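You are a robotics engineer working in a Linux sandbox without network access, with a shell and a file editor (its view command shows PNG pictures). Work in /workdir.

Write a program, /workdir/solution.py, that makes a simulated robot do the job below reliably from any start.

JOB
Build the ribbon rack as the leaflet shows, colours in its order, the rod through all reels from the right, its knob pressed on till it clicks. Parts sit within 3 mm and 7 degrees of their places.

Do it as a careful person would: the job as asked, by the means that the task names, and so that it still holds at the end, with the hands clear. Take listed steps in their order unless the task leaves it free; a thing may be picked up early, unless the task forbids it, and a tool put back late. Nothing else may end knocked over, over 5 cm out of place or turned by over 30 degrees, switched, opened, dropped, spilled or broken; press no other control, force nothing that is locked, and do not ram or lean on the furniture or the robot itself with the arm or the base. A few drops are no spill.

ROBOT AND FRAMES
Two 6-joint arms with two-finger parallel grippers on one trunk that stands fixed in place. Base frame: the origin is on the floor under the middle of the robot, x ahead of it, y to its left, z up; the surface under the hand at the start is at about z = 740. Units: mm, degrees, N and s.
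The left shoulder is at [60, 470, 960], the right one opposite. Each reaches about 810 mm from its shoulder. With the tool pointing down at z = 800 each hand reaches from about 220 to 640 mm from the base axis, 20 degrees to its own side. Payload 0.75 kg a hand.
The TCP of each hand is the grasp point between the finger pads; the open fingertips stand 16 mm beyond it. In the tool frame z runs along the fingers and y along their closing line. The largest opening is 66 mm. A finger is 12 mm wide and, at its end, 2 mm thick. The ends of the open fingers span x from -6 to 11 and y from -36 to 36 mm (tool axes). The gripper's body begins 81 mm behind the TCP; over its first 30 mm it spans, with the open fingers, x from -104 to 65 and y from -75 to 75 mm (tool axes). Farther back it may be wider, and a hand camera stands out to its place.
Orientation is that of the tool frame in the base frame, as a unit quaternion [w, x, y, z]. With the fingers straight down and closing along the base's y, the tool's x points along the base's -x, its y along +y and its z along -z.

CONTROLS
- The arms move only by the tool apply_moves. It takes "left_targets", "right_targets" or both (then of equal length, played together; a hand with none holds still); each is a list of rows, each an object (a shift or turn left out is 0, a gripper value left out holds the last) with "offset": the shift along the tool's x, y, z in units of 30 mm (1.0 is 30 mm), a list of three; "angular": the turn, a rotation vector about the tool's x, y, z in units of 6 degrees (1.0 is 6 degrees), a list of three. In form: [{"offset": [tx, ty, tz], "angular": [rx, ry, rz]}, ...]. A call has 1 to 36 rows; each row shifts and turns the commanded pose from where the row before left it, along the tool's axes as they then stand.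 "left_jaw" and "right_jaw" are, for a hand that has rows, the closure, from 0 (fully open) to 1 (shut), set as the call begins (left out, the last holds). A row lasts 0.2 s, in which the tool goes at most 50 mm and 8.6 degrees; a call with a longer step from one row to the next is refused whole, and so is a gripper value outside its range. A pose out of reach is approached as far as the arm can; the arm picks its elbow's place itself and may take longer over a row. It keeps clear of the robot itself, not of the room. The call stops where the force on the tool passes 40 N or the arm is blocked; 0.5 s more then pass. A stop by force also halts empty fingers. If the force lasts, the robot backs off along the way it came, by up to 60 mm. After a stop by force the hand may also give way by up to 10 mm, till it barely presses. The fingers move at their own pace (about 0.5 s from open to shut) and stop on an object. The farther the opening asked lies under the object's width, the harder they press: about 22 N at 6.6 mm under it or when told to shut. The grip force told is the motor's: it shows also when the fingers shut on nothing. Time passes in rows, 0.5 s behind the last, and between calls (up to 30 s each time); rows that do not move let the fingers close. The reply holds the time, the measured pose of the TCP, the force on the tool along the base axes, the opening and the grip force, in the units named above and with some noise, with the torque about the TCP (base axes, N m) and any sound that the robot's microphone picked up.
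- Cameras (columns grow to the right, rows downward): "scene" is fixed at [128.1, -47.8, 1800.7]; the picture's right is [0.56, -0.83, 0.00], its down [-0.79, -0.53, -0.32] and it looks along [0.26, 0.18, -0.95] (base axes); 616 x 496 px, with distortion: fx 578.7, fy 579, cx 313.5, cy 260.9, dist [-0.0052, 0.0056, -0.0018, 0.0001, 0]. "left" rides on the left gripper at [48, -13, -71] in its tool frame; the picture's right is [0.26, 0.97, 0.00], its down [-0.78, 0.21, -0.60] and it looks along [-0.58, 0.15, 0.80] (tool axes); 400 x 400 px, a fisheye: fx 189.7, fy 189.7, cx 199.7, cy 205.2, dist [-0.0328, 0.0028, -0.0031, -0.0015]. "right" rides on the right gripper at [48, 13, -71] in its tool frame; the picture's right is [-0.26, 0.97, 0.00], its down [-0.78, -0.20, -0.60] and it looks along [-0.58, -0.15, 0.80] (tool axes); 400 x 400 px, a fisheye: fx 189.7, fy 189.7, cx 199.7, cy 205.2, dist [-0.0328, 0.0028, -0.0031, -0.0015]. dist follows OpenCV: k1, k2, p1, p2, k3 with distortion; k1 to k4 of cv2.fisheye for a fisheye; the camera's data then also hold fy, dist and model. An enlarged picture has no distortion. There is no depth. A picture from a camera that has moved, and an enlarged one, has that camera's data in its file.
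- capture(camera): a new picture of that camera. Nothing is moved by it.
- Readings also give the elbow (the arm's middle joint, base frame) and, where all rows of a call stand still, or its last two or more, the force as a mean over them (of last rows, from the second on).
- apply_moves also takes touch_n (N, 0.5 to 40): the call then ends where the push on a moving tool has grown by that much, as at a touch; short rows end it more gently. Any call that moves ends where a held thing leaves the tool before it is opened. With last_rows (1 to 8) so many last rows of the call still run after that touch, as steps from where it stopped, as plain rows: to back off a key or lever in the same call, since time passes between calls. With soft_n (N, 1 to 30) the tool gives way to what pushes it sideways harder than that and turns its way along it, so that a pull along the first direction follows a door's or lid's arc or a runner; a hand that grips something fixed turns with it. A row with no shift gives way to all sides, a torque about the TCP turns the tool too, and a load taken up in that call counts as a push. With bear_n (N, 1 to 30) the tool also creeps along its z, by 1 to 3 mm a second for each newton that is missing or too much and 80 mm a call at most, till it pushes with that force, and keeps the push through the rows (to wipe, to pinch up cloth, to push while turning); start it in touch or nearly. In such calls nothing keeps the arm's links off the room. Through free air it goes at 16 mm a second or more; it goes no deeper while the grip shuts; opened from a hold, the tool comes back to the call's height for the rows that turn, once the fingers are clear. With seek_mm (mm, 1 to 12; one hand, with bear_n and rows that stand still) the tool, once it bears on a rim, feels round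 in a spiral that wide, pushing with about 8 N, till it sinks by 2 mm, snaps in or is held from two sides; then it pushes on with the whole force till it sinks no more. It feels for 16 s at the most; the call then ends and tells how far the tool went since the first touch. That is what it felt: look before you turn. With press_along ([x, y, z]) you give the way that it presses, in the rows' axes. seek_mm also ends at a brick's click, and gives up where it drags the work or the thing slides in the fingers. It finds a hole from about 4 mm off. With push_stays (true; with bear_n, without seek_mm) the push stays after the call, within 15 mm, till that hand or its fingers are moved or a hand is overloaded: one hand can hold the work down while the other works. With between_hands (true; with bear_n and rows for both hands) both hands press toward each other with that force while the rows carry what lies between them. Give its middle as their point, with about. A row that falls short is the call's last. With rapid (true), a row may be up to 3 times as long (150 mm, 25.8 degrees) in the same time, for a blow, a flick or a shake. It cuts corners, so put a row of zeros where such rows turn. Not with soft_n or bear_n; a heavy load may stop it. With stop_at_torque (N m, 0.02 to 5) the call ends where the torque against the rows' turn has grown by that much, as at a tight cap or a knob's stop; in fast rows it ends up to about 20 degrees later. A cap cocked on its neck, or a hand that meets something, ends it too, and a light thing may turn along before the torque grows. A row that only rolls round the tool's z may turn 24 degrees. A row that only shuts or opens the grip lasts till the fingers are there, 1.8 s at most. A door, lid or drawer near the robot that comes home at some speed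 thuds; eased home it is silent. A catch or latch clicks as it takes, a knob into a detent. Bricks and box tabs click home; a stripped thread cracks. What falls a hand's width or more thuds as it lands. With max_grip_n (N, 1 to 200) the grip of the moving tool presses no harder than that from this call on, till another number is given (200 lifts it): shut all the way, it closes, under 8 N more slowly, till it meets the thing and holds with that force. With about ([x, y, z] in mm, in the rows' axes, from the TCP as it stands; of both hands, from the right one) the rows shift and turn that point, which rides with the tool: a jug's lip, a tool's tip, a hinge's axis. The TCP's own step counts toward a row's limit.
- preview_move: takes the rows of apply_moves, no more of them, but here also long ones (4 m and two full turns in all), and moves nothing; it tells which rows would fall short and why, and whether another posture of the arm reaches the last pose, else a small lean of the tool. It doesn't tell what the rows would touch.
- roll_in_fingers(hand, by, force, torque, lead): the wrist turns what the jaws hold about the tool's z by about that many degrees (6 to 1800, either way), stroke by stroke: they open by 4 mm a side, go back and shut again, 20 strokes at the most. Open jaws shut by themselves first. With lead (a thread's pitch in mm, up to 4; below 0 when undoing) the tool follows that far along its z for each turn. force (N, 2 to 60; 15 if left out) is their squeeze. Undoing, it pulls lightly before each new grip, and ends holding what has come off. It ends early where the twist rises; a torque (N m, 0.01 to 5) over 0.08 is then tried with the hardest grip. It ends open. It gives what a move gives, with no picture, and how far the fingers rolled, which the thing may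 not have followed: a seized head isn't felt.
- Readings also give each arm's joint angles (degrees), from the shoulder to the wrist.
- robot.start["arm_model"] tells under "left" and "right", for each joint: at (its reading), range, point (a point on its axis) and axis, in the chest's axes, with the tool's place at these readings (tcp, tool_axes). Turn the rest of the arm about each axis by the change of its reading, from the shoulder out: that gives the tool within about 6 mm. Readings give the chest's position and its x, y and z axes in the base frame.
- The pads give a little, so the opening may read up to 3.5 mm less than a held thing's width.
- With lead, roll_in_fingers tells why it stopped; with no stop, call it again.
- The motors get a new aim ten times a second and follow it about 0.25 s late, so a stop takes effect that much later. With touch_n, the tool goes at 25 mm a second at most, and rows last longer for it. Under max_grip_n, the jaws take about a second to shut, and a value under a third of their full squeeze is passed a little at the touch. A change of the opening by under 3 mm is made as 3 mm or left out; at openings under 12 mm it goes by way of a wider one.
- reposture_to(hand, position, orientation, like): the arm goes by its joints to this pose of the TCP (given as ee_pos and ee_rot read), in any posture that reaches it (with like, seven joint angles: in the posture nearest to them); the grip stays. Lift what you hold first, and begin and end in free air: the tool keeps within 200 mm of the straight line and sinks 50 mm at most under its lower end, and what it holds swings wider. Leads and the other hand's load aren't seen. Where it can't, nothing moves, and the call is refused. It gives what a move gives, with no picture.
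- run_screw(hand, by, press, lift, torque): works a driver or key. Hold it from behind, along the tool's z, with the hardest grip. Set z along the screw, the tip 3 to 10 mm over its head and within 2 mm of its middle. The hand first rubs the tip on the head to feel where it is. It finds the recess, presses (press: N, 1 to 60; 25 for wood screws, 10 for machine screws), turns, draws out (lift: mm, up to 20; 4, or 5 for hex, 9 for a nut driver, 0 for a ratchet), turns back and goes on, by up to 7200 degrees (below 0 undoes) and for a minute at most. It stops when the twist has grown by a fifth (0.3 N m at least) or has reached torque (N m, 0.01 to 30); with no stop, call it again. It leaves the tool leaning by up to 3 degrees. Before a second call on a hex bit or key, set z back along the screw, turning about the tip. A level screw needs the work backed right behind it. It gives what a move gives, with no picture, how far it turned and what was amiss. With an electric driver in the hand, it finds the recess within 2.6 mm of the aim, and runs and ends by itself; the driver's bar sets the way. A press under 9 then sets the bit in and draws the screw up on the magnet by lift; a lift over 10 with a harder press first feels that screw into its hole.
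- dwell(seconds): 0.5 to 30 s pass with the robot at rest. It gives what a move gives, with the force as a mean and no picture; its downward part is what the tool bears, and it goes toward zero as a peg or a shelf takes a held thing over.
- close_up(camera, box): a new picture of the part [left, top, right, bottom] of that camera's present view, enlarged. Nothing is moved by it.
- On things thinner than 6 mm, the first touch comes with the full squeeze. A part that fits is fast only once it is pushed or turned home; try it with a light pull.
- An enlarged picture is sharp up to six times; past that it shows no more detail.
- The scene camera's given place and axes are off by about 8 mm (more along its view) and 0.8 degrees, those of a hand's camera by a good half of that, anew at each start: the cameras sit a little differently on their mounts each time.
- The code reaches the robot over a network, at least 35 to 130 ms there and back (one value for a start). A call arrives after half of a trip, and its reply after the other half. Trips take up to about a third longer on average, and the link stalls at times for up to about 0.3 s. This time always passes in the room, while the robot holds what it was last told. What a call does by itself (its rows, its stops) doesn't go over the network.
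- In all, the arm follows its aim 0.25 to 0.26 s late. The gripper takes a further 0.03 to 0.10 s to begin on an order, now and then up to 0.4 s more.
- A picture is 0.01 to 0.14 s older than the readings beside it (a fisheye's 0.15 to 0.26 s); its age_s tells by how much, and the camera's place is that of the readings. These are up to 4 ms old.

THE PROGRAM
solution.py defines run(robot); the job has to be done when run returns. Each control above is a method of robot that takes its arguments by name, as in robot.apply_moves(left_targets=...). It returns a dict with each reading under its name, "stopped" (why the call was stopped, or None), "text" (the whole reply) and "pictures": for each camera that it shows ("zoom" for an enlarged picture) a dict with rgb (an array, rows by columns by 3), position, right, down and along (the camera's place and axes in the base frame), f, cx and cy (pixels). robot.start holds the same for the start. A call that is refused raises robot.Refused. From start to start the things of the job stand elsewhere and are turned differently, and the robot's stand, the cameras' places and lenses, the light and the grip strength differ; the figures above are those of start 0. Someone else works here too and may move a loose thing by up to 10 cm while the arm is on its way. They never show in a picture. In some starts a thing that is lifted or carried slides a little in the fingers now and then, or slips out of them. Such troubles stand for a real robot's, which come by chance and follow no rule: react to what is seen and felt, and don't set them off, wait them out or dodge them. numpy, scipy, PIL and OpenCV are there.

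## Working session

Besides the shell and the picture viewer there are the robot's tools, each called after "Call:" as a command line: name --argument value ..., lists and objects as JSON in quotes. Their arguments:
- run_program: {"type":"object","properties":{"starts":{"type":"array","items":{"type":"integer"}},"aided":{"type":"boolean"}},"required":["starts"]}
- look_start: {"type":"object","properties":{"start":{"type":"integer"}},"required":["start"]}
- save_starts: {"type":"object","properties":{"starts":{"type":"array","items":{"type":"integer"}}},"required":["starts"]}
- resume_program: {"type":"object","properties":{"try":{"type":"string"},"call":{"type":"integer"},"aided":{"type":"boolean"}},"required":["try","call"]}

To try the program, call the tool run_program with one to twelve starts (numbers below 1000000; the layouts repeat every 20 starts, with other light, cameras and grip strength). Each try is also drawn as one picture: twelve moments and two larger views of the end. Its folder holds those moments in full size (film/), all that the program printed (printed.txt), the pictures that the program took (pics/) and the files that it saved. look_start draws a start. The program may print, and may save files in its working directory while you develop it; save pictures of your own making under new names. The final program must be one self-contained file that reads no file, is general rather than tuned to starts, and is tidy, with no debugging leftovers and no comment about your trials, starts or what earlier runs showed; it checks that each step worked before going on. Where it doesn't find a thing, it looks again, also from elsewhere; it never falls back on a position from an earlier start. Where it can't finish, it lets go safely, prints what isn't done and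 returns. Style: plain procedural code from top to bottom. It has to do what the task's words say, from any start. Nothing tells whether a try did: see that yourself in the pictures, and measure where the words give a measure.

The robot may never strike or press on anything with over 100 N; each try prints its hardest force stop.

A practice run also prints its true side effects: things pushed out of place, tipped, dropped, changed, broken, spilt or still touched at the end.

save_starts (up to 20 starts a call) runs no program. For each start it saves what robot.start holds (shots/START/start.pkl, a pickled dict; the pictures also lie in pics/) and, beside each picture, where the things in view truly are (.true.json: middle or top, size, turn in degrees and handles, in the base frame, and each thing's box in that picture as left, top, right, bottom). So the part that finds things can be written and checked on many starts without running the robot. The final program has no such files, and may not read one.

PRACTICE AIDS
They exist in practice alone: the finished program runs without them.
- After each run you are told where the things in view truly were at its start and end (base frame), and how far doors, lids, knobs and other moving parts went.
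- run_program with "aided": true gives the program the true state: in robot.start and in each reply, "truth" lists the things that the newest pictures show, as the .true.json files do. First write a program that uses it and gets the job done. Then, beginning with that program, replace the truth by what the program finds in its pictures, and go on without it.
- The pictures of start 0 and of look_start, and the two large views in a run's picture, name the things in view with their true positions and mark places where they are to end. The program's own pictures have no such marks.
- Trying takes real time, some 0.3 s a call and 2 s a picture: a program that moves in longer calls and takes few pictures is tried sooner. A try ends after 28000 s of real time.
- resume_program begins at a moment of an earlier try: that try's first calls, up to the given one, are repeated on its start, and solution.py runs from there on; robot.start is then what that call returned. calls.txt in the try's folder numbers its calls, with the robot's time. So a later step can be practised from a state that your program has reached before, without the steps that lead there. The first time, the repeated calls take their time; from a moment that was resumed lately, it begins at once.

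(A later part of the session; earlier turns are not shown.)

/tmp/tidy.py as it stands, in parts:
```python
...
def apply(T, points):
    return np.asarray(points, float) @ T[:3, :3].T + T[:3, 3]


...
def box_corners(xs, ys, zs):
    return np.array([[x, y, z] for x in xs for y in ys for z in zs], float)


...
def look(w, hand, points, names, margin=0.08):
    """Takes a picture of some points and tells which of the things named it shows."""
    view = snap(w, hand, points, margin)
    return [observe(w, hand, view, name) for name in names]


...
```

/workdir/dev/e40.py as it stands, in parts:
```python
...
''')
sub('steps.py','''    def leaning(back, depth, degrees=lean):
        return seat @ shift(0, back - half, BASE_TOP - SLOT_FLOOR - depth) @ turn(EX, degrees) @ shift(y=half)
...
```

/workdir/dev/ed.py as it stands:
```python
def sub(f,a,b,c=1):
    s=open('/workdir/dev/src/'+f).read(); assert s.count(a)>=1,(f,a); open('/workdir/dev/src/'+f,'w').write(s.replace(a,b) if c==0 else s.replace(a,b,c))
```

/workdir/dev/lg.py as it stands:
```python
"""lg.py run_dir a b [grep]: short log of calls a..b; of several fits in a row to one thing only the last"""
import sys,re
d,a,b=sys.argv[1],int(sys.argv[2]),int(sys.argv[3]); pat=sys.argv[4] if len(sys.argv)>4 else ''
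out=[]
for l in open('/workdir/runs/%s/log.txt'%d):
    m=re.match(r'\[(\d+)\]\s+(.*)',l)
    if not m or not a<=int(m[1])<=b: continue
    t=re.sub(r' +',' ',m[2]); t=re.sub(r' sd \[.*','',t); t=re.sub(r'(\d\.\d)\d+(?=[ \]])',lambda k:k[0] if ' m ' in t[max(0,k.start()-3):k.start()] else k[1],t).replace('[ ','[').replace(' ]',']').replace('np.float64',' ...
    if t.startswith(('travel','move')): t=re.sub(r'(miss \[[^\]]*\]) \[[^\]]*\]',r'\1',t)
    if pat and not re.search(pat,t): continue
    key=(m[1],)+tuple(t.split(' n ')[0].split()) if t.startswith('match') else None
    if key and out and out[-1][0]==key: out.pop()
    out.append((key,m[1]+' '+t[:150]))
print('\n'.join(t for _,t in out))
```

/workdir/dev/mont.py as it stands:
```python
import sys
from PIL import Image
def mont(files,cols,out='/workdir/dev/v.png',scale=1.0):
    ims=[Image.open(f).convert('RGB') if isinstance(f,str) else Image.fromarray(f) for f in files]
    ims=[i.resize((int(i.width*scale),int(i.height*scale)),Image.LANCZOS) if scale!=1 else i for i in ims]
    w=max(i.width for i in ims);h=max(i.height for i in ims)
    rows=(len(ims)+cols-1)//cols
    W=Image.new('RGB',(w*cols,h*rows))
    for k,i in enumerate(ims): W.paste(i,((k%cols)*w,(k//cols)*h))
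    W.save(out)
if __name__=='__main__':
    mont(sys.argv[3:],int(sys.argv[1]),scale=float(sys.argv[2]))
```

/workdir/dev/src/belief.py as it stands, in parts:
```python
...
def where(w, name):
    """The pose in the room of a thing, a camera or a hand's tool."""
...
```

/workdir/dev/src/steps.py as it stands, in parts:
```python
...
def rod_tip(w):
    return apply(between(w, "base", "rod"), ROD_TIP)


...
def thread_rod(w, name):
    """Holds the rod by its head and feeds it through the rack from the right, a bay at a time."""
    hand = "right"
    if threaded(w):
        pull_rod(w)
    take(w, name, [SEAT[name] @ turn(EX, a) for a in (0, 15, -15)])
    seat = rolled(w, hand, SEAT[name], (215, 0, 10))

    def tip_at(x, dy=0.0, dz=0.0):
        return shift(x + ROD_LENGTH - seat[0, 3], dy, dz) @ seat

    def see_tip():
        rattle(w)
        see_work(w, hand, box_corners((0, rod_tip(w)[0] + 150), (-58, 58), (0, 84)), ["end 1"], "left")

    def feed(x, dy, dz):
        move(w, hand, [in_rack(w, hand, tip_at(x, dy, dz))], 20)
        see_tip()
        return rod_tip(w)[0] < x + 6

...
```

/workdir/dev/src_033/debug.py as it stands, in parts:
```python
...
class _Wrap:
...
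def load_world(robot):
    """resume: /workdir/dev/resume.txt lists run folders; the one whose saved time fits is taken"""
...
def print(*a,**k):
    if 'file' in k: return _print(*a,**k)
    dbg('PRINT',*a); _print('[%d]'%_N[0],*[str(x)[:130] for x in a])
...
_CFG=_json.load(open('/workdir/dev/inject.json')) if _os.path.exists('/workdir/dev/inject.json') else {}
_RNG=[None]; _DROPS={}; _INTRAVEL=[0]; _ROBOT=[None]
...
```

View /workdir/dev/v.png

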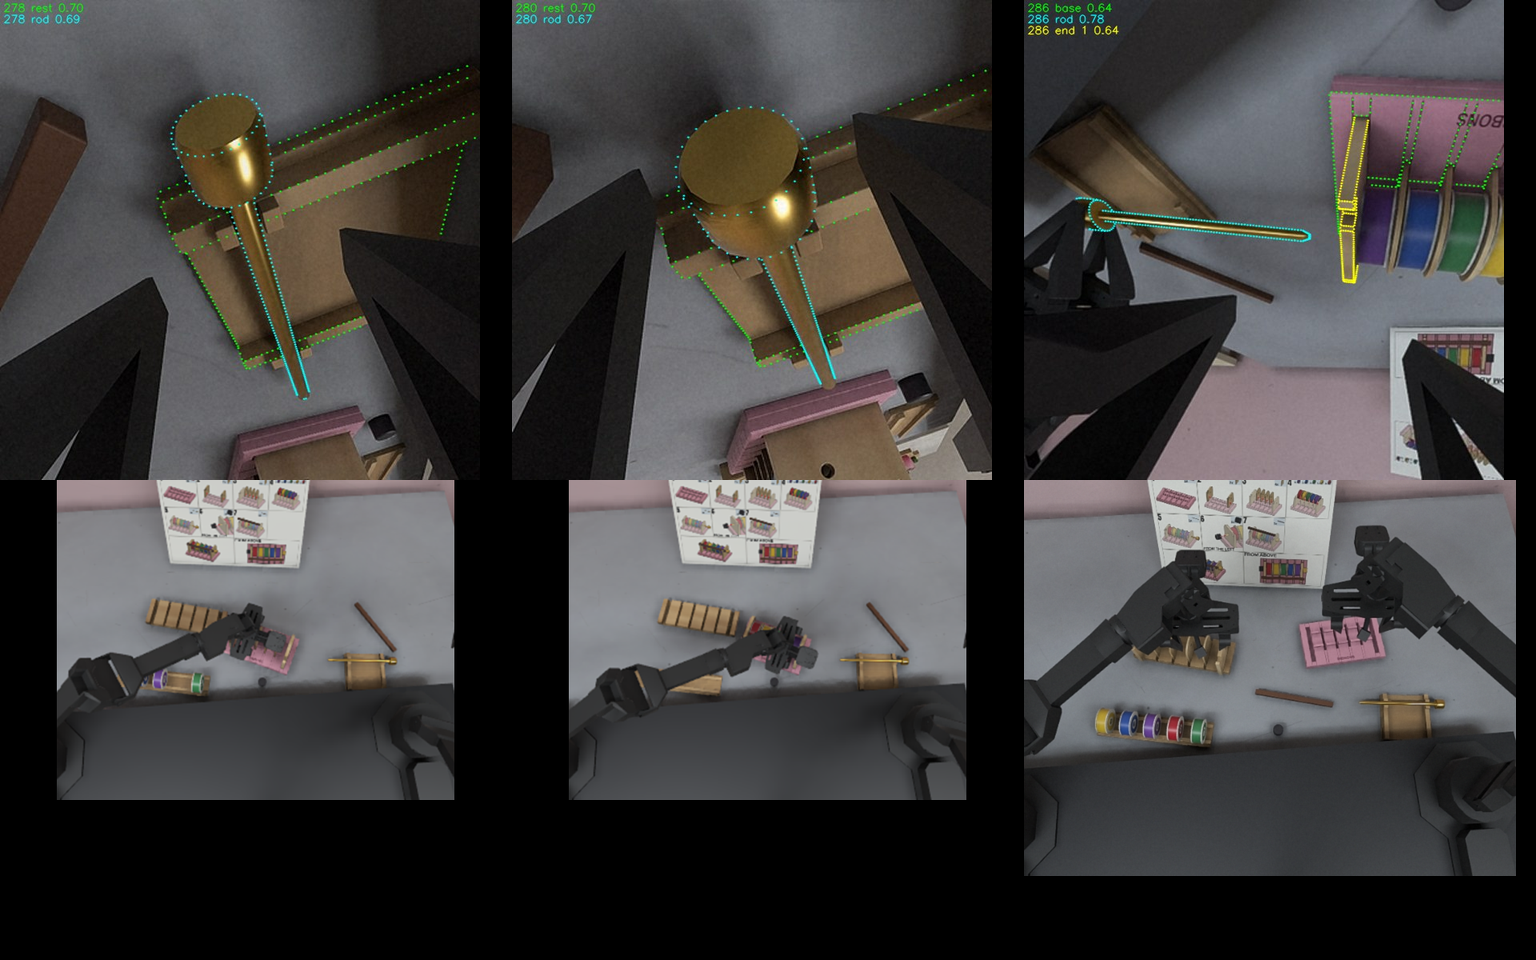

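```bash
cd /workdir/dev; cat b.sh; cat src/x10.py; cat resume.txt; ls ../runs/034_start231/w_*; cat inject.json 2>/dev/null; sed -n 60,110p src/parts.py; grep -n "def end_shape" -A16 src/parts.py
```

```text
#!/bin/bash
cd /workdir/dev; ./build.sh geo shape parts fit belief room move grip find handle site steps main "$@"

_LEANS=iter([0,2,2,3.5,2,5,2,0,3.5,2,3.5,0,2,3.5]); _last=[None]
_put=put_down
def put_down(w,hand,T):
    name=held(w,hand)
    if T[2,2]<0.9: return _put(w,hand,T)
    lean=next(_LEANS); s=-np.sign(carrying(w,hand,T)[:3,2]@T[:3,0]); U=T@turn(EY,s*lean)
    _last[0]=(hand,inv(w['value'][name]),T)
    def tilt(): return s*np.degrees(six(inv(T)@where(w,name))[4])
    travel(w, hand, raised(carrying(w, hand, U), 25))
    check_grip(w, hand)
    see_held(w, hand, snap(w, hand, corners_of(w, name), 0.1), name)
    move(w, hand, [raised(carrying(w, hand, U), 7)], 30)
    settle(w, hand, raised(carrying(w, hand, U), 7), shift(), (4, 4, 3), degrees=1)
    t0=tilt()
    move(w, hand, [raised(carrying(w, hand, U), -1.5)], 20)
    t1=tilt(); z=where(w,name)[2,3]-TABLE; F=w['reply'][hand+'_force']
    see_held(w, hand, snap(w, hand, corners_of(w, name), 0.1), name)
    t2=tilt(); G=where(w,name); H=where(w,hand)
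    release(w, hand, T)
    dh=(inv(G)[:3,:3]@(where(w,hand)-H)[:3,3])*[s,1,1]
    loosen(w,name,spread_of(0.1,[0.1,2,0.1]))
    ok=look(w,hand,corners_of(w,name),[name],0.1); t3=tilt(); d=(inv(G)@where(w,name))[:3,3]*[s,1,1]
    move(w, hand, [above(where(w, hand), 45)])
    ok2=look(w,hand,corners_of(w,name),[name],0.15)
    print('LEAN %.1f: air %.1f down %.1f seen %.1f z %.1f Fz %.1f'%(lean,t0,t1,t2,z,F[2]),'hand',dh.round(1),'open',ok,'%.1f'%t3,d.round(1),'up',ok2)
    if not ok2[0]: raise lost(w,name)
def run(robot):
    r=_Wrap(robot); _ROBOT[0]=r; _CFG.clear(); _RNG[0]=np.random.default_rng(0); w=load_world(r); w['vain searches']=0
    name=w['todo'][len('setting in the '):]
    for k in range(40):
        try:
            if w['lost'] or any(held(w,h) for h in SIDE): regroup(w,False)
            if where(w,name)[2,2]>0.9 and _last[0]:
                hand,grip,T=_last[0]; grasp(w,hand,name,grip,(1.5,.8,.8)); move(w,hand,[raised(where(w,hand),30)],40); put_down(w,hand,T)
            else: shift_part(w,name)
        except Trouble as e: print(e)
        except StopIteration: break
031_start138 209
../runs/034_start231/w_0.pkl
../runs/034_start231/w_112.pkl
../runs/034_start231/w_129.pkl
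../runs/034_start231/w_145.pkl
../runs/034_start231/w_160.pkl
../runs/034_start231/w_176.pkl
../runs/034_start231/w_196.pkl
../runs/034_start231/w_2.pkl
../runs/034_start231/w_214.pkl
../runs/034_start231/w_234.pkl
../runs/034_start231/w_256.pkl
../runs/034_start231/w_274.pkl
../runs/034_start231/w_30.pkl
../runs/034_start231/w_329.pkl
../runs/034_start231/w_332.pkl
../runs/034_start231/w_381.pkl
../runs/034_start231/w_384.pkl
../runs/034_start231/w_437.pkl
../runs/034_start231/w_443.pkl
../runs/034_start231/w_454.pkl
../runs/034_start231/w_490.pkl
../runs/034_start231/w_504.pkl
../runs/034_start231/w_530.pkl
../runs/034_start231/w_64.pkl
../runs/034_start231/w_81.pkl
{"end":0.3,"divider":0.25,"reel":0.15,"rod":0.4,"knob":0.5,"bar":0.4,"most":1,"rows":14,"seed":2}
        if z == 0 or len(pieces) > 1:
            add_line(shape, [(-half, y, z), (half, y, z)], step=1.3)
    return shape


def end_shape():
    back = [(46, 0), (46, 62), (41, 72), (32, 76), (-23.5, 76), (-25.5, 74)]
    notch = [(-25.5, NOTCH_Z), (-38.5, NOTCH_Z)]
    horn = [(-38.5, 74), (-40.5, 76), (-46, 76), (-46, 0)]
    pieces = [back + [(-25.5, 0)], notch + [(-46, 0), (46, 0)], horn + [(-38.5, 0)]]
    return plate_shape(4.5, back + notch + horn, pieces, ROD_Y)


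def divider_shape():
    profile = [(-30, 0), (30, 0)] + [(30 * np.cos(a), 49.4 + 23.7 * np.sin(a)) for a in np.linspace(0, np.pi, 17)]
    return plate_shape(2.0, profile, [profile], 0.0)


def reel_shape():
    shape = new_shape()
    add_round(shape, -10.3, 10.3, 27.5)
    rings = ((12, 29, 64), (10.3, 29, 64), (10.2, 27.6, 48), (12, 20.9, 40), (12, 11, 24), (12, 6.35, 12))
    for k in (-1, 1):
        add_round(shape, 11.15 * k - 0.85, 11.15 * k + 0.85, 29)
        for x, radius, n in rings:
            add_ring(shape, k * x, 0, 0, radius, n)
    return shape


def rod_shape():
    """The origin is where the shaft meets the head; the tip points along -x."""
    shape = new_shape()
    add_round(shape, 6 - ROD_LENGTH, 0, 4)
    add_round(shape, -ROD_LENGTH, 6 - ROD_LENGTH, 1.6, 4)
    add_round(shape, 0.3, 17.6, 12)
    for x, radius, n in ((-ROD_LENGTH, 1.6, 8), (0.3, 11.7, 32), (17.6, 11.7, 32)):
        add_ring(shape, x, 0, 0, radius, n)
    return shape


def knob_shape():
    """The hole opens along +x."""
    shape = new_shape()
    add_round(shape, -8.8, 9.5, 12)
    add_round(shape, -10, -8.8, 10.8, 12)
    for x, radius in ((-10, 10.8), (-8.8, 12), (9.5, 12)):
        add_ring(shape, x, 0, 0, radius, 40)
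    add_ring(shape, 9.5, 0, 0, 4.5, 16)
    return shape


65:def end_shape():
66-    back = [(46, 0), (46, 62), (41, 72), (32, 76), (-23.5, 76), (-25.5, 74)]
67-    notch = [(-25.5, NOTCH_Z), (-38.5, NOTCH_Z)]
68-    horn = [(-38.5, 74), (-40.5, 76), (-46, 76), (-46, 0)]
69-    pieces = [back + [(-25.5, 0)], notch + [(-46, 0), (46, 0)], horn + [(-38.5, 0)]]
70-    return plate_shape(4.5, back + notch + horn, pieces, ROD_Y)
71-
72-
73-def divider_shape():
74-    profile = [(-30, 0), (30, 0)] + [(30 * np.cos(a), 49.4 + 23.7 * np.sin(a)) for a in np.linspace(0, np.pi, 17)]
75-    return plate_shape(2.0, profile, [profile], 0.0)
76-
77-
78-def reel_shape():
79-    shape = new_shape()
80-    add_round(shape, -10.3, 10.3, 27.5)
81-    rings = ((12, 29, 64), (10.3, 29, 64), (10.2, 27.6, 48), (12, 20.9, 40), (12, 11, 24), (12, 6.35, 12))
```

```bash
cd /workdir/dev; cp -r src src_034; python3 - <<'EOF'
from ed import sub
sub('steps.py','''    def feed(x, dy, dz):
''','''    def sight_along():
        see_tip()
        look(w, hand, apply(where(w, "base"), box_corners((75, 125), (-50, 50), (0, 84))), ["base", "end 1", name])

    def feed(x, dy, dz):
''')
sub('steps.py','''        see_tip()
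        line_up(w, hand, tip_at(91''','''        sight_along()
        line_up(w, hand, tip_at(91''')
EOF
cat > src/x11.py <<'EOF'

_line_up=line_up
def line_up(w,hand,T,point,*a,**k):
    print('tip before line_up',rod_tip(w).round(1)); r=_line_up(w,hand,T,point,*a,**k); return r
_see_work2=see_work
def see_work(w,hand,*a,**k):
    _see_work2(w,hand,*a,**k); print('tip',rod_tip(w).round(1))
def run(robot):
    r=_Wrap(robot); _ROBOT[0]=r; _CFG.clear(); _RNG[0]=np.random.default_rng(0); w=load_world(r); w['vain searches']=0
    try: thread_rod(w,'rod'); print('threaded')
    except Trouble as e: print(e)
EOF
for r in 034_start231 033_start217 034_start226; do echo $r $(grep -m1 'STEP threading' ../runs/$r/log.txt | sed 's/\[\([0-9]*\)\].*/\1/'); done | tee resume.txt; ./b.sh debug x11; grep -n "def slip_of" -A10 src/*.py; grep -n "def loosen" -A8 src/belief.py; sed -n 270,277p ../runs/034_start231/calls.txt | cut -c1-150
```

```text
034_start231 274
033_start217 306
034_start226 388
src/grip.py:149:def slip_of(w, name):
src/grip.py-150-    """How a thing may shift between the fingers, in the thing's own frame."""
src/grip.py-151-    A = seen_from(shift(*-PINCH) @ w["value"][name])
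src/grip.py-152-    return A @ GRIP_SLIP @ A.T
src/grip.py-153-
src/grip.py-154-
src/grip.py-155-def see_held(w, camera, view, name):
src/grip.py-156-    """Finds how a thing now sits in the fingers."""
src/grip.py-157-    for size, least in ((0.5, 0.35 if kind_of(name) == "divider" else 0.45), (8, 0.35), (40, 0.4)):
src/grip.py-158-        loosen(w, name, size * slip_of(w, name))
src/grip.py-159-        if observe(w, camera, view, name, least):
33:def loosen(w, name, spread):
34-    w["cov"][np.ix_(w["rows"][name], w["rows"][name])] += spread
35-
36-
37-def nudged(value, change):
38-    return value + change if value.ndim == 1 else value @ small(change)
39-
40-
41-def where(w, name):
270 454.2 s apply_moves
271 455.9 s apply_moves
272 457.9 s apply_moves
273 460.1 s apply_moves
274 460.1 s close_up
275 467.4 s apply_moves
276 468.2 s reposture_to
277 473.8 s apply_moves
```

Call:
resume_program --try "034_start231" --call 274

```text
start 231: the program ran to its end; ended at 522 s after 40 calls; force stops 0; side effects: rack rod is still touched; picture: runs/035_start231/film.png
truly, at the start (base frame, mm): ribbon rack base middle [451.0, -273.0, 752.0], turned -86.0 degrees; rack end middle [480.0, 217.0, 784.0], turned -105.0 degrees; rack divider middle [469.0, 178.0, 783.0], turned -105.0 degrees; rack divider middle [459.0, 139.0, 783.0], turned -105.0 degrees; rack divider middle [449.0, 100.0, 783.0], turned -105.0 degrees; rack divider middle [439.0, 62.0, 783.0], turned -105.0 degrees; rack end middle [429.0, 23.0, 784.0], turned -105.0 degrees; red satin reel middle [252.0, 140.0, 778.0], turned 80.0 degrees; yellow satin reel middle [281.0, 300.0, 778.0], turned 79.0 degrees; green satin reel middle [242.0, 87.0, 778.0], turned 80.0 degrees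; blue satin reel middle [271.0, 247.0, 778.0], turned 79.0 degrees; purple satin reel middle [262.0, 193.0, 778.0], turned 80.0 degrees; reel rod middle [276.0, -394.0, 760.0], turned -7.0 degrees; guide bar middle [312.0, -140.0, 746.0], turned -104.0 degrees; rod knob middle [236.0, -95.0, 750.0], turned 141.0 degrees; slotted stand middle [454.0, 120.0, 750.0], turned -105.0 degrees
truly, at the end (base frame, mm): ribbon rack base middle [347.0, -103.0, 752.0], turned -115.0 degrees; rack end middle [382.0, -28.0, 786.0], turned -115.0 degrees; rack divider middle [337.0, -147.0, 785.0], turned -115.0 degrees; rack divider middle [350.0, -119.0, 785.0], turned -115.0 degrees; rack divider middle [364.0, -91.0, 785.0], turned -115.0 degrees; rack divider middle [376.0, -63.0, 785.0], turned -115.0 degrees; rack end middle [313.0, -174.0, 786.0], turned -115.0 degrees; red satin reel middle [384.0, -47.0, 791.0], turned -59.0 degrees; yellow satin reel middle [370.0, -75.0, 791.0], turned -42.0 degrees; green satin reel middle [357.0, -103.0, 791.0], turned -32.0 degrees; blue satin reel middle [344.0, -131.0, 791.0], turned -36.0 degrees; purple satin reel middle [331.0, -159.0, 791.0], turned -38.0 degrees; reel rod middle [355.0, -107.0, 792.0], turned -25.0 degrees; guide bar middle [383.0, -458.0, 746.0], turned -150.0 degrees; rod knob middle [236.0, -95.0, 750.0], turned 141.0 degrees; slotted stand middle [454.0, 120.0, 750.0], turned -105.0 degrees
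[285] tip [115.2   9.   60.7]
[287] tip [94.4 10.8 50.9]
[289] tip [94.8 12.6 50.2]
[290] tip before line_up [94.1  8.7 54.1]
[295] tip [72.7 11.1 51.2]
[297] tip [57.8 11.6 50.4]
[314] threaded
```

Call:
resume_program --try "033_start217" --call 306

```text
start 217: the program ran to its end; ended at 549 s after 48 calls; force stops 0; side effects: rack rod is still touched; picture: runs/036_start217/film.png
truly, at the start (base frame, mm): ribbon rack base middle [515.0, 30.0, 752.0], turned -95.0 degrees; rack end middle [510.0, 385.0, 784.0], turned -96.0 degrees; rack divider middle [506.0, 345.0, 783.0], turned -96.0 degrees; rack divider middle [502.0, 305.0, 783.0], turned -96.0 degrees; rack divider middle [498.0, 265.0, 783.0], turned -96.0 degrees; rack divider middle [494.0, 225.0, 783.0], turned -96.0 degrees; rack end middle [490.0, 185.0, 784.0], turned -96.0 degrees; red satin reel middle [307.0, 293.0, 778.0], turned 82.0 degrees; yellow satin reel middle [330.0, 453.0, 778.0], turned 82.0 degrees; green satin reel middle [300.0, 240.0, 778.0], turned 82.0 degrees; blue satin reel middle [322.0, 400.0, 778.0], turned 82.0 degrees; purple satin reel middle [315.0, 346.0, 778.0], turned 82.0 degrees; reel rod middle [493.0, -198.0, 760.0], turned 7.0 degrees; guide bar middle [406.0, -177.0, 762.0], turned 98.0 degrees; rod knob middle [307.0, 40.0, 750.0], turned -19.0 degrees; reel cradle middle [315.0, 346.0, 747.0], turned -98.0 degrees
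truly, at the end (base frame, mm): ribbon rack base middle [447.0, 46.0, 752.0], turned -94.0 degrees; rack end middle [453.0, 129.0, 786.0], turned -94.0 degrees; rack divider middle [454.0, 2.0, 785.0], turned -94.0 degrees; rack divider middle [456.0, 33.0, 785.0], turned -94.0 degrees; rack divider middle [459.0, 63.0, 785.0], turned -94.0 degrees; rack divider middle [461.0, 94.0, 785.0], turned -94.0 degrees; rack end middle [442.0, -32.0, 786.0], turned -94.0 degrees; red satin reel middle [461.0, 112.0, 790.0], turned -157.0 degrees; yellow satin reel middle [459.0, 81.0, 791.0], turned -52.0 degrees; green satin reel middle [457.0, 50.0, 791.0], turned -32.0 degrees; blue satin reel middle [455.0, 19.0, 791.0], turned -30.0 degrees; purple satin reel middle [453.0, -12.0, 791.0], turned -37.0 degrees; reel rod middle [457.0, 45.0, 792.0], turned 9.0 degrees; guide bar middle [406.0, -177.0, 762.0], turned 98.0 degrees; rod knob middle [307.0, 40.0, 750.0], turned -19.0 degrees; rod rest middle [465.0, -214.0, 751.0], turned -82.0 degrees
[327] tip [115.7  10.2  55.4]
[329] tip [94.   9.2 48.8]
[331] tip [93.  10.5 55.4]
[332] tip before line_up [92.5 10.9 55.7]
[336] tip [71.5  9.4 52. ]
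[338] tip [59.5  9.7 51.5]
[354] threaded
```

```bash
cd /workdir/dev; python3 lg.py 035_start231 288 298 | cut -c1-170; cd ../runs; python3 /workdir/dev/mont.py 2 1 035_start231/ov_0290_r.jpg $(ls 036_start217/ov_03*_r.jpg | tail -1); cd ../dev; python3 lg.py 036_start217 315 335 | cut -c1-170
```

```text
288 travel left at [258.7 -144.4 905.2] miss [-0.6 -1.0 0.3] room 52 w 66.0 1.6s
289 match left base n 178 m 0.65 odd 0.4 chg [0.2 0.5 0.2 0.0 0.0 0.0]
289 match left rod n 207 m 0.76 odd 1.4 chg [0.6 0.0 0.4 0.0 -0.0 -0.5]
289 match left end 1 n 218 m 0.65 odd 0.4 chg [-0.0 0.1 0.1 0. 0.2 0.0]
289 WORK rod [194.2 0.1 0.1 -28.1 -0.5 -0.9]
289 PRINT tip [94.8 12.6 50.2]
290 match right base n 157 m 0.50 odd 4.1 chg [0.6 2.5 0.8 0. 0.1 -0.1]
290 match right end 1 n 107 m 0.54 odd 1.0 chg [0.3 -0.1 0.1 -0.1 -0.2 -0.0]
290 match right rod n 156 m 0.50 odd 3.5 chg [-0.6 -0.8 0.1 0.0 0.2 0.8]
290 PRINT tip before line_up [94.1 8.7 54.1]
293 settle right True 3 from [-3.1 1.2 -1.5] [0.0 -0.0 -0.0] to [-1.5 0.1 0.4] [0.2 -0.2 -0.1]
294 move right at [246.1 -352.5 801.9] miss [1.1 0.4 0.0] F [-1.7, 0.0, 0.8] w 22.2
295 match left base n 189 m 0.64 odd 1.0 chg [0.3 -0.2 0.1 0.1 -0.0 -0.1]
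295 match left rod n 174 m 0.78 odd 0.9 chg [0.1 0.0 -0.0 -0. -0.2 -0.1]
295 match left end 1 n 217 m 0.64 odd 0.1 chg [-0.0 0.0 -0.0 -0.0 0.2 0.0]
295 WORK rod [172.2 0.1 -0.2 -28.3 -0.2 -0.3]
295 PRINT tip [72.7 11.1 51.2]
296 move right at [252.4 -339. 801.3] miss [0.0 0.8 0.2] F [-1.2, -1.5, 2.2] w 22.2
297 match left base n 183 m 0.66 odd 0.4 chg [-0.0 0.0 -0.1 0.0 0.0 -0.0]
297 match left rod n 163 m 0.77 odd 1.5 chg [-0.1 0.2 0.0 0. -0.1 -0.3]
297 match left end 1 n 217 m 0.66 odd 1.6 chg [-0.2 0.1 0.0 -0.0 -2.1 0.1]
297 WORK rod [157.2 0.4 -0.8 -27.9 -0.2 -0.4]
297 PRINT tip [57.8 11.6 50.4]
298 travel left at [338.4 26.7 905.2] miss [-0.3 0.1 0.1] room 26 w 66.0 6.5s
315 travel right at [479.5 -184.7 877.4] miss [0.3 -0.9 0.1] room 19 w 66.1 4.4s
316 match right rest n 281 m 0.68 odd 2.7 chg [-2.2 -0.8 0.3 -0.3 0.4 -0.1]
317 GRASP right rod ease 23.0 z [-0.0 0.4 -0.9] y [-0.9 -0.1 0.]
319 travel right at [505.9 -286.5 816.2] miss [0.1 0.1 0.0] room 94 w 42.2 8.1s
320 match right rest n 183 m 0.73 odd 2.8 chg [-0.5 0.1 -1.3 -0.0 0.3 0.0]
320 match right rod n 198 m 0.67 odd 0.7 chg [-0.0 0.1 -0.1 -0.0 0.1 0.0]
321 move right at [504.5 -287.1 770.] miss [1.6 0.7 1.2] F [-1.6, -0.2, 1.1] w 42.2
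322 match right rest n 110 m 0.74 odd 1.1 chg [-0.5 -0.1 -0.1 -0.0 -0.1 0.0]
322 match right rod n 186 m 0.68 odd 1.1 chg [-0.4 0.1 -0.0 -0.0 -0.0 0.0]
322 settle right True 0 from [-1.0 -1.0 -0.6] [0.2 -0.1 -0.0] to [-1.0 -1.0 -0.6] [0.2 -0.1 -0.0]
323 jaw right 0 22.4 32.7
324 move right at [504.2 -287.7 797.3] miss [1.9 0.3 2.6] F [0.7, 1.1, -2.9] w 22.4
325 travel right at [433.7 -261.2 808.2] miss [-0.2 -0.3 3.3] room 75 w 22.4 2.2s
326 travel left at [458.8 12.6 914.6] miss [0.5 0.5 -0.8] room 19 w 66.1 7.2s
327 match left base n 239 m 0.71 odd 0.3 chg [-0.9 0.4 -0.0 0.0 0.0 -0.0]
327 match left rod n 65 m 0.75 odd 0.7 chg [0.4 0.0 -0.3 0. -1. -0.1]
327 match left end 1 n 226 m 0.53 odd 1.4 chg [0.3 -0.1 0.2 -0.0 -0.8 0.0]
327 WORK rod [215.1 -0.2 6.5 -0.2 -1.1 -0.1]
327 PRINT tip [115.7 10.2 55.4]
328 move right at [433.9 -240. 800.9] miss [1.3 0.9 0.7] F [-3.5, -1.3, 0.5] w 22.4
329 match left base n 236 m 0.71 odd 0.0 chg [-0.1 -0.0 0.0 0. 0.0 -0.0]
329 match left rod n 85 m 0.79 odd 0.5 chg [-0.0 -0.1 -0.2 -0. -0.9 0.0]
329 match left end 1 n 226 m 0.54 odd 0.6 chg [0.2 -0.1 0.1 -0.0 -0.0 0.]
329 WORK rod [193.4 -1.2 -0.9 -0.3 -0.8 -0.1]
329 PRINT tip [94. 9.2 48.8]
330 travel left at [373.4 -45.3 904.8] miss [0.1 -0.9 0.3] room 46 w 66.1 5.2s
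331 match left base n 221 m 0.55 odd 3.0 chg [0.7 -0.7 1.3 0.0 -0.2 -0.2]
331 match left rod n 148 m 0.70 odd 2.0 chg [-0.7 -0.6 -1.3 -0.0 2.1 -0.2]
331 match left end 1 n 250 m 0.51 odd 5.6 chg [-0.8 0.0 -0.2 -0.1 0.4 0.3]
331 WORK rod [192.4 -0.0 -1.4 -0.3 1.3 -0.1]
331 PRINT tip [93. 10.5 55.4]
332 match right base n 71 m 0.64 odd 1.9 chg [-0.8 -0.0 -0.3 0.0 0.1 0.1]
332 match right end 1 n 124 m 0.62 odd 4.7 chg [0.1 -0.2 0.8 -0.0 0.3 0.0]
332 match right rod n 147 m 0.66 odd 0.4 chg [0.2 -0.2 0.0 0. -0.0 -0.0]
332 PRINT tip before line_up [92.5 10.9 55.7]
334 settle right True 2 from [-1.5 -0.8 -3.2] [0.1 -1.1 0.4] to [-0.4 -0.3 -0.0] [-0.0 -0.2 0.3]
335 move right at [435.6 -218.8 801.] miss [1.2 0.6 1.2] F [-2.0, -1.5, 1.3] w 22.4
```

View /workdir/dev/v.png

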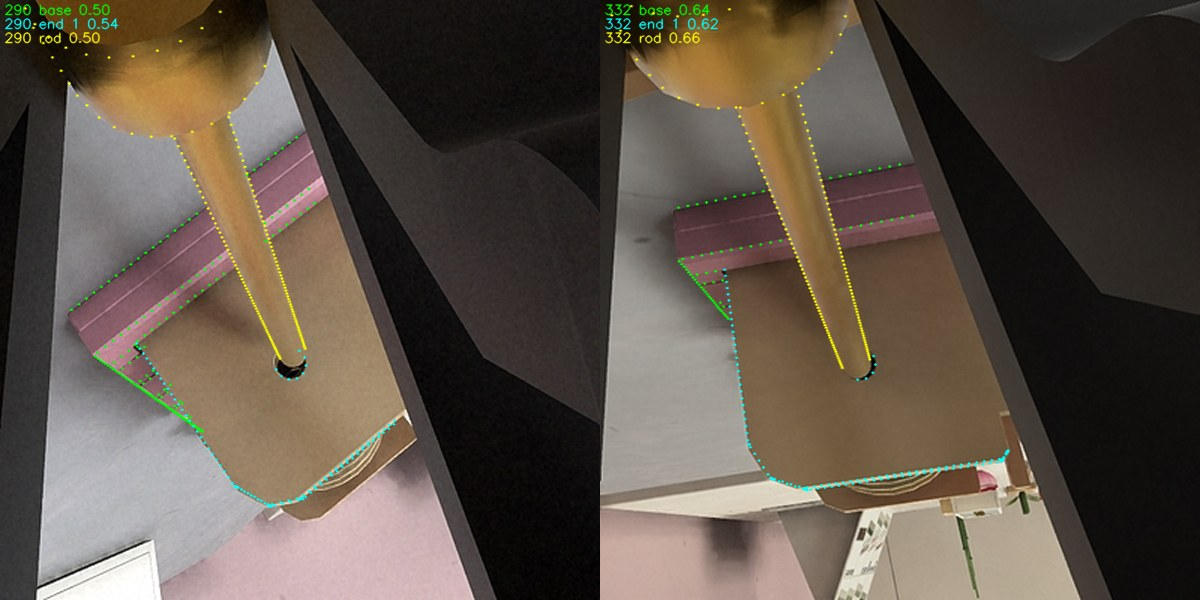

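```bash
cd /workdir/dev; python3 lg.py 034_start223 400 432 'WORK|PRINT|STEP|settle|SEAT|GRASP|jaw|FOUND' | cut -c1-170; echo; python3 lg.py 034_start228 264 284 | cut -c1-150 | head -50
```

```text
400 WORK bar [0.3 -0.2 17.9 -0.9 -0.1 179.9]
401 WORK bar [1.0 -0.0 16.9 0.1 -0.0 179.9]
402 settle right True 1 from [-1.0 0.0 1.0] [-0.0 -0.1 0.0] to [-0.0 -0.4 -0.5] [-0.0 -0.1 0.1]
404 WORK bar [1.8 1.1 0.0 -3.4 0.5 179.5]
405 WORK bar [1.9 1.1 -0.4 -0.7 0.3 179.6]
412 settle right True 7 from [-2.4 -1.1 0.9] [0.2 0.4 0.3] to [0.0 -0.3 0.5] [-0.2 0.2 0.3]
413 jaw right 25 25.2 0.4
415 SEAT bar [1.9 0.5 -0.7 -0.4 -2.3 179.6]
415 PRINT Trouble while laying the bar: the bar does not lie in its place
417 STEP laying the bar
419 GRASP right bar ease 22.9 z [0.0 0.2 -0.9] y [-0.9 0.1 -0.0]
423 settle right True 0 from [0.7 -1.0 0.6] [-0.4 -0.1 0.2] to [0.7 -1.0 0.6] [-0.4 -0.1 0.2]
424 jaw right 0 10.9 32.1
428 WORK bar [-0.7 0.6 36.5 -1.8 -4.0 179.7]
429 WORK bar [-0.6 1.2 34.7 -0.4 3.7 -179.9]
431 WORK bar [-0.1 -0.6 18.8 -2.5 -1.1 179.8]
432 WORK bar [0.2 -0.3 17.4 0.2 0.8 -179.9]
432 settle right True 0 from [-0.2 0.3 0.5] [-0.5 0.1 -0.1] to [-0.2 0.3 0.5] [-0.5 0.1 -0.1]

264 travel right at [454.9 1.1 877.2] miss [-0.3 1.6 0.2] room 19 w 66.0 3.3s
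265 match right base n 238 m 0.76 odd 3.1 chg [-1.3 -0.3 1.1 -0.4 -0.1 0.2]
266 travel right at [423.8 20.5 877.5] miss [-1.2 0.7 0.0] room 38 w 66.0 3.6s
267 match right base n 264 m 0.66 odd 0.4 chg [0.5 0.3 -0. -0.1 -0.0 0.0]
268 GRASP right rod ease 23.0 z [0.1 0.4 -0.9] y [-0.9 0.2 -0.]
269 travel right at [365.7 -478.3 817.1] miss [-1.1 0.0 -0.8] room 84 w 42.0 5.0s
270 match right rest n 198 m 0.65 odd 9.7 chg [-3.0 5.4 -0.5 -0.4 0.1 -0.0]
270 match right rod n 195 m 0.23 odd 5.4 chg [0.1 0.5 -0.2 -0.0 0.1 0.5]
270 match right rest n 199 m 0.65 odd 0.5 chg [-0.2 0.0 -0.0 -0.1 0.0 0.1]
270 match right rod n 195 m 0.24 odd 5.5 chg [0.2 0.3 -0.1 -0.0 0.1 0.4]
270 PRINT Trouble while threading the rod: the rod is not where it was
270 REGROUP False
273 move right at [360. -478.4 866.6] miss [0.8 0.5 1.0] F [0.2, 0.2, -2.5] w 52.0
273 FIND rod
274 travel right at [214.8 -531.1 1058.3] miss [0.1 1.1 1.7] room 76 w 66.0 4.3s
275 match scene stand n 783 m 0.65 odd 6.5 chg [-0.4 0.0 0.1 0.0 -0.0 0.0]
275 match scene base n 298 m 0.52 odd 5.4 chg [-1.6 -0.5 0.1 0.0 0.0 -0.1]
275 match scene rest n 278 m 0.60 odd 0.1 chg [-0.6 -0.7 0.0 0.0 0.0 0.1]
275 likely 57 22472 [(0.07, [429.0, 304.0, 770.0], 108), (0.07, [443.0, 316.0, 770.0], 102), (0.06, [421.0, 291.0, 770.0], 114)] 4.9s
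275 likely 266 845 [(0.08, [367.0, 238.0, 880.0], 119), (0.07, [397.0, 283.0, 822.0], 119), (0.07, [376.0, 249.0, 860.0], 115)] 3.1s
275 likely 266 845 [(0.06, [252.0, 193.0, 810.0], 111), (0.06, [291.0, 41.0, 764.0], -71), (0.06, [262.0, 203.0, 787.0], 106)] 2.5s
275 likely 266 845 [(0.06, [431.0, 249.0, 799.0], -82), (0.06, [431.0, 244.0, 799.0], -82), (0.06, [438.0, 363.0, 775.0], 88)] 2.9s
275 likely 266 845 [(0.06, [291.0, 41.0, 764.0], -71), (0.06, [252.0, 188.0, 810.0], 111), (0.06, [291.0, 36.0, 764.0], -71)] 2.2s
276 match scene rod n 68 m 0.27 odd 4.4 chg [12.9 24.5 -16.1 0.0 11.2 3.4]
277 match scene rod n 61 m 0.34 odd 1.1 chg [5.4 6.9 -3.9 -0.0 2.8 -2.5]
278 travel right at [315. -358.3 932.8] miss [-1.5 0.5 -0.5] room 97 w 66.0 7.0s
279 match right stand None
279 match right base n 163 m 0.64 odd 1.0 chg [1.1 1.3 0.1 0.1 0.0 -0.1]
279 match right rest n 306 m 0.66 odd 4.8 chg [-0.6 2.5 -0.6 0.1 0.0 0.2]
279 likely 57 22472 [(0.34, [373.0, -445.0, 768.0], -106), (0.33, [373.0, -450.0, 768.0], -106), (0.26, [415.0, -289.0, 767.0], 76)] 1.9s
279 likely 266 845 [(0.35, [372.0, -438.0, 785.0], -106), (0.35, [371.0, -451.0, 766.0], -103), (0.33, [376.0, -446.0, 771.0], -103)] 4.2s
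279 likely 266 845 [(0.07, [312.0, -46.0, 837.0], -176), (0.07, [312.0, -51.0, 838.0], -176), (0.05, [312.0, -45.0, 838.0], 176)] 0.7s
279 likely 266 439 [(0.18, [398.0, -334.0, 805.0], 77), (0.18, [398.0, -329.0, 805.0], 77), (0.15, [405.0, -341.0, 769.0], 72)] 1.1s
279 likely 266 845 [(0.15, [290.0, 116.0, 761.0], 90), (0.15, [290.0, 121.0, 761.0], 90), (0.13, [288.0, 108.0, 767.0], 88)] 1.3s
280 match right rod n 216 m 0.72 odd 11.1 chg [0.2 2.2 -5.3 -0.5 0.8 -11.8]
281 match right rod n 216 m 0.71 odd 0.7 chg [0.1 0.2 -0.6 0.1 0.4 0.0]
282 travel right at [378.6 -339.6 890.9] miss [-0.3 -1.0 1.0] room 131 w 66.0 6.1s
283 match right rest n 284 m 0.65 odd 2.7 chg [1.3 1.3 -0.9 0.0 -0.1 0.0]
283 match right bar None
283 match right rod n 218 m 0.72 odd 4.5 chg [0.7 1.0 -3.6 -0.1 1.0 0.0]
284 travel right at [409.1 -394.9 890.8] miss [1.2 -1.2 1.1] room 110 w 66.0 8.7s
```

```bash
cd /workdir/dev; python3 - <<'EOF'
from ed import sub
sub('steps.py','''    def sight_along():
        see_tip()
        look(w, hand, apply(where(w, "base"), box_corners((75, 125), (-50, 50), (0, 84))), ["base", "end 1", name])

''','')
sub('steps.py','''        sight_along()
''','''        see_tip()
        look(w, hand, apply(where(w, "base"), box_corners((75, 125), (-50, 50), (0, 84))), ["base", "end 1", name])
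''')
sub('steps.py','''    """Holds the rod by its head and feeds it through the rack from the right, a bay at a time."""''',
'''    """Holds the rod by its head and feeds it through the rack from the right, a bay at a time.
    To aim it, the left camera looks across the tip and the right one along the rod."""''')
EOF
./b.sh; python3 lint.py; OMP_NUM_THREADS=1 python3 smoke.py | tail -2; grep -nEi 'truth|debug|dbg|pickle|open\(|/workdir|start ?[0-9]|trial|todo|print\(' ../solution.py; grep -n "^import\|^from" ../solution.py; awk 'length>120' ../solution.py | wc -l; wc -l ../solution.py; sed -n 1,30p ../solution.py; grep -n '#' ../solution.py | cut -c1-150
```

```text
unused globals ['COLUMN', 'seat_plate', 'seat_reel', 'z']
smoke ok
2090:            print("No hand can bring the base to a better place.")
2547:            print("Trouble while %s: %s" % (what, trouble))
2558:        print("The rack is built.")
2565:                print("Trouble while letting go:", trouble)
2566:    print("Not done: " + ", ".join(step[0] for step in steps) + ".")
9:from itertools import takewhile
11:import cv2
12:import numpy as np
13:from scipy.linalg import block_diag
14:from scipy.optimize import linear_sum_assignment
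15:from scipy.sparse.csgraph import dijkstra
16:from scipy.spatial import ConvexHull
0
2566 ../solution.py
"""Builds the ribbon rack in the leaflet's order: base, ends, dividers, reels, rod, knob and guide bar.

Things are found by fitting their edges to enlarged pictures. The arms' readings are some millimetres
and degrees off, so each grip and each fit is lined up by the hands' cameras and checked afterwards.
A step that fails is begun again, once what was dropped or moved has been found.

Poses are 4 x 4 matrices in mm. The dict w holds all that is known of the world. run() is at the end.
"""
from itertools import takewhile

import cv2
import numpy as np
from scipy.linalg import block_diag
from scipy.optimize import linear_sum_assignment
from scipy.sparse.csgraph import dijkstra
from scipy.spatial import ConvexHull


# ---------------------------------------------------------------- poses, and the arms' geometry

SIDE = {"left": 1.0, "right": -1.0}
SHOULDER = {hand: np.array([60.0, 470.0 * side, 960.0]) for hand, side in SIDE.items()}
UPPER_ARM = np.array([59.6, 0.0, 300.0])
FOREARM = 300.0
ARM_REACH = np.linalg.norm(UPPER_ARM) + FOREARM
HAND = 199.7
JOINT_RANGE = np.radians([[-175, 175], [-104, 70], [2, 178], [-175, 175], [-105, 126], [-175, 175]])
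EX, EY, EZ = np.eye(3)


19:# ---------------------------------------------------------------- poses, and the arms' geometry
139:# ---------------------------------------------------------------- shapes
140:# A shape holds points along its edges (with their directions and sorts), convex solids that hide
141:# what is behind them, and round sides, whose outline depends on the view.
249:# ---------------------------------------------------------------- the parts and their holders
250:# The rack's frame: origin under the middle of the base, x to the right, y to the back, z up.
251:# Every part has the same axes as it has in the finished rack.
427:# ---------------------------------------------------------------- fitting shapes to pictures
602:# ---------------------------------------------------------------- what is known, and how well
603:# One Kalman filter holds the poses of the things, of the cameras on their mounts, and the errors of
604:# the joints' readings. Each entry has six numbers and hangs on a parent (None: the room).
749:# ---------------------------------------------------------------- looking
806:# ---------------------------------------------------------------- keeping clear of things
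895:# ---------------------------------------------------------------- moving
896:# The joints sag under their load and stick until the command leads them by their friction, so
897:# each command carries that lead.
1117:# ---------------------------------------------------------------- gripping
1118:# A grip is the tool's pose in the frame of a thing. A span is the thing's thickness between the
1119:# fingers, and how far they open to take it.
1351:# ---------------------------------------------------------------- finding things
1352:# A colour is its brightness and its two colour differences, each against the table's, and how far
1353:# its brightness may stray.
1778:# ---------------------------------------------------------------- shifting loose parts about
1958:# ---------------------------------------------------------------- a place to build in
1960:# The poses that a hand has to reach over the rack, each with others that would do instead.
2102:# ---------------------------------------------------------------- putting the parts in
2486:# ---------------------------------------------------------------- the job
```

```bash
cd /workdir; grep -n "COLUMN" solution.py | cut -c1-140; cp solution.py dev/final_a.py; md5sum solution.py
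```

```text
830:COLUMN = hull_of(np.vstack([ring(x, 0, 0, 85, 8) for x in (-20, 130)]), 10)
831:ROBOT = [(PLATFORM, np.eye(4))] + [(COLUMN, shift(*at) @ turn(EY, 90)) for at in SHOULDER.values()]
d848d65376c662f9a5ce701cbe5f42eb  solution.py
```

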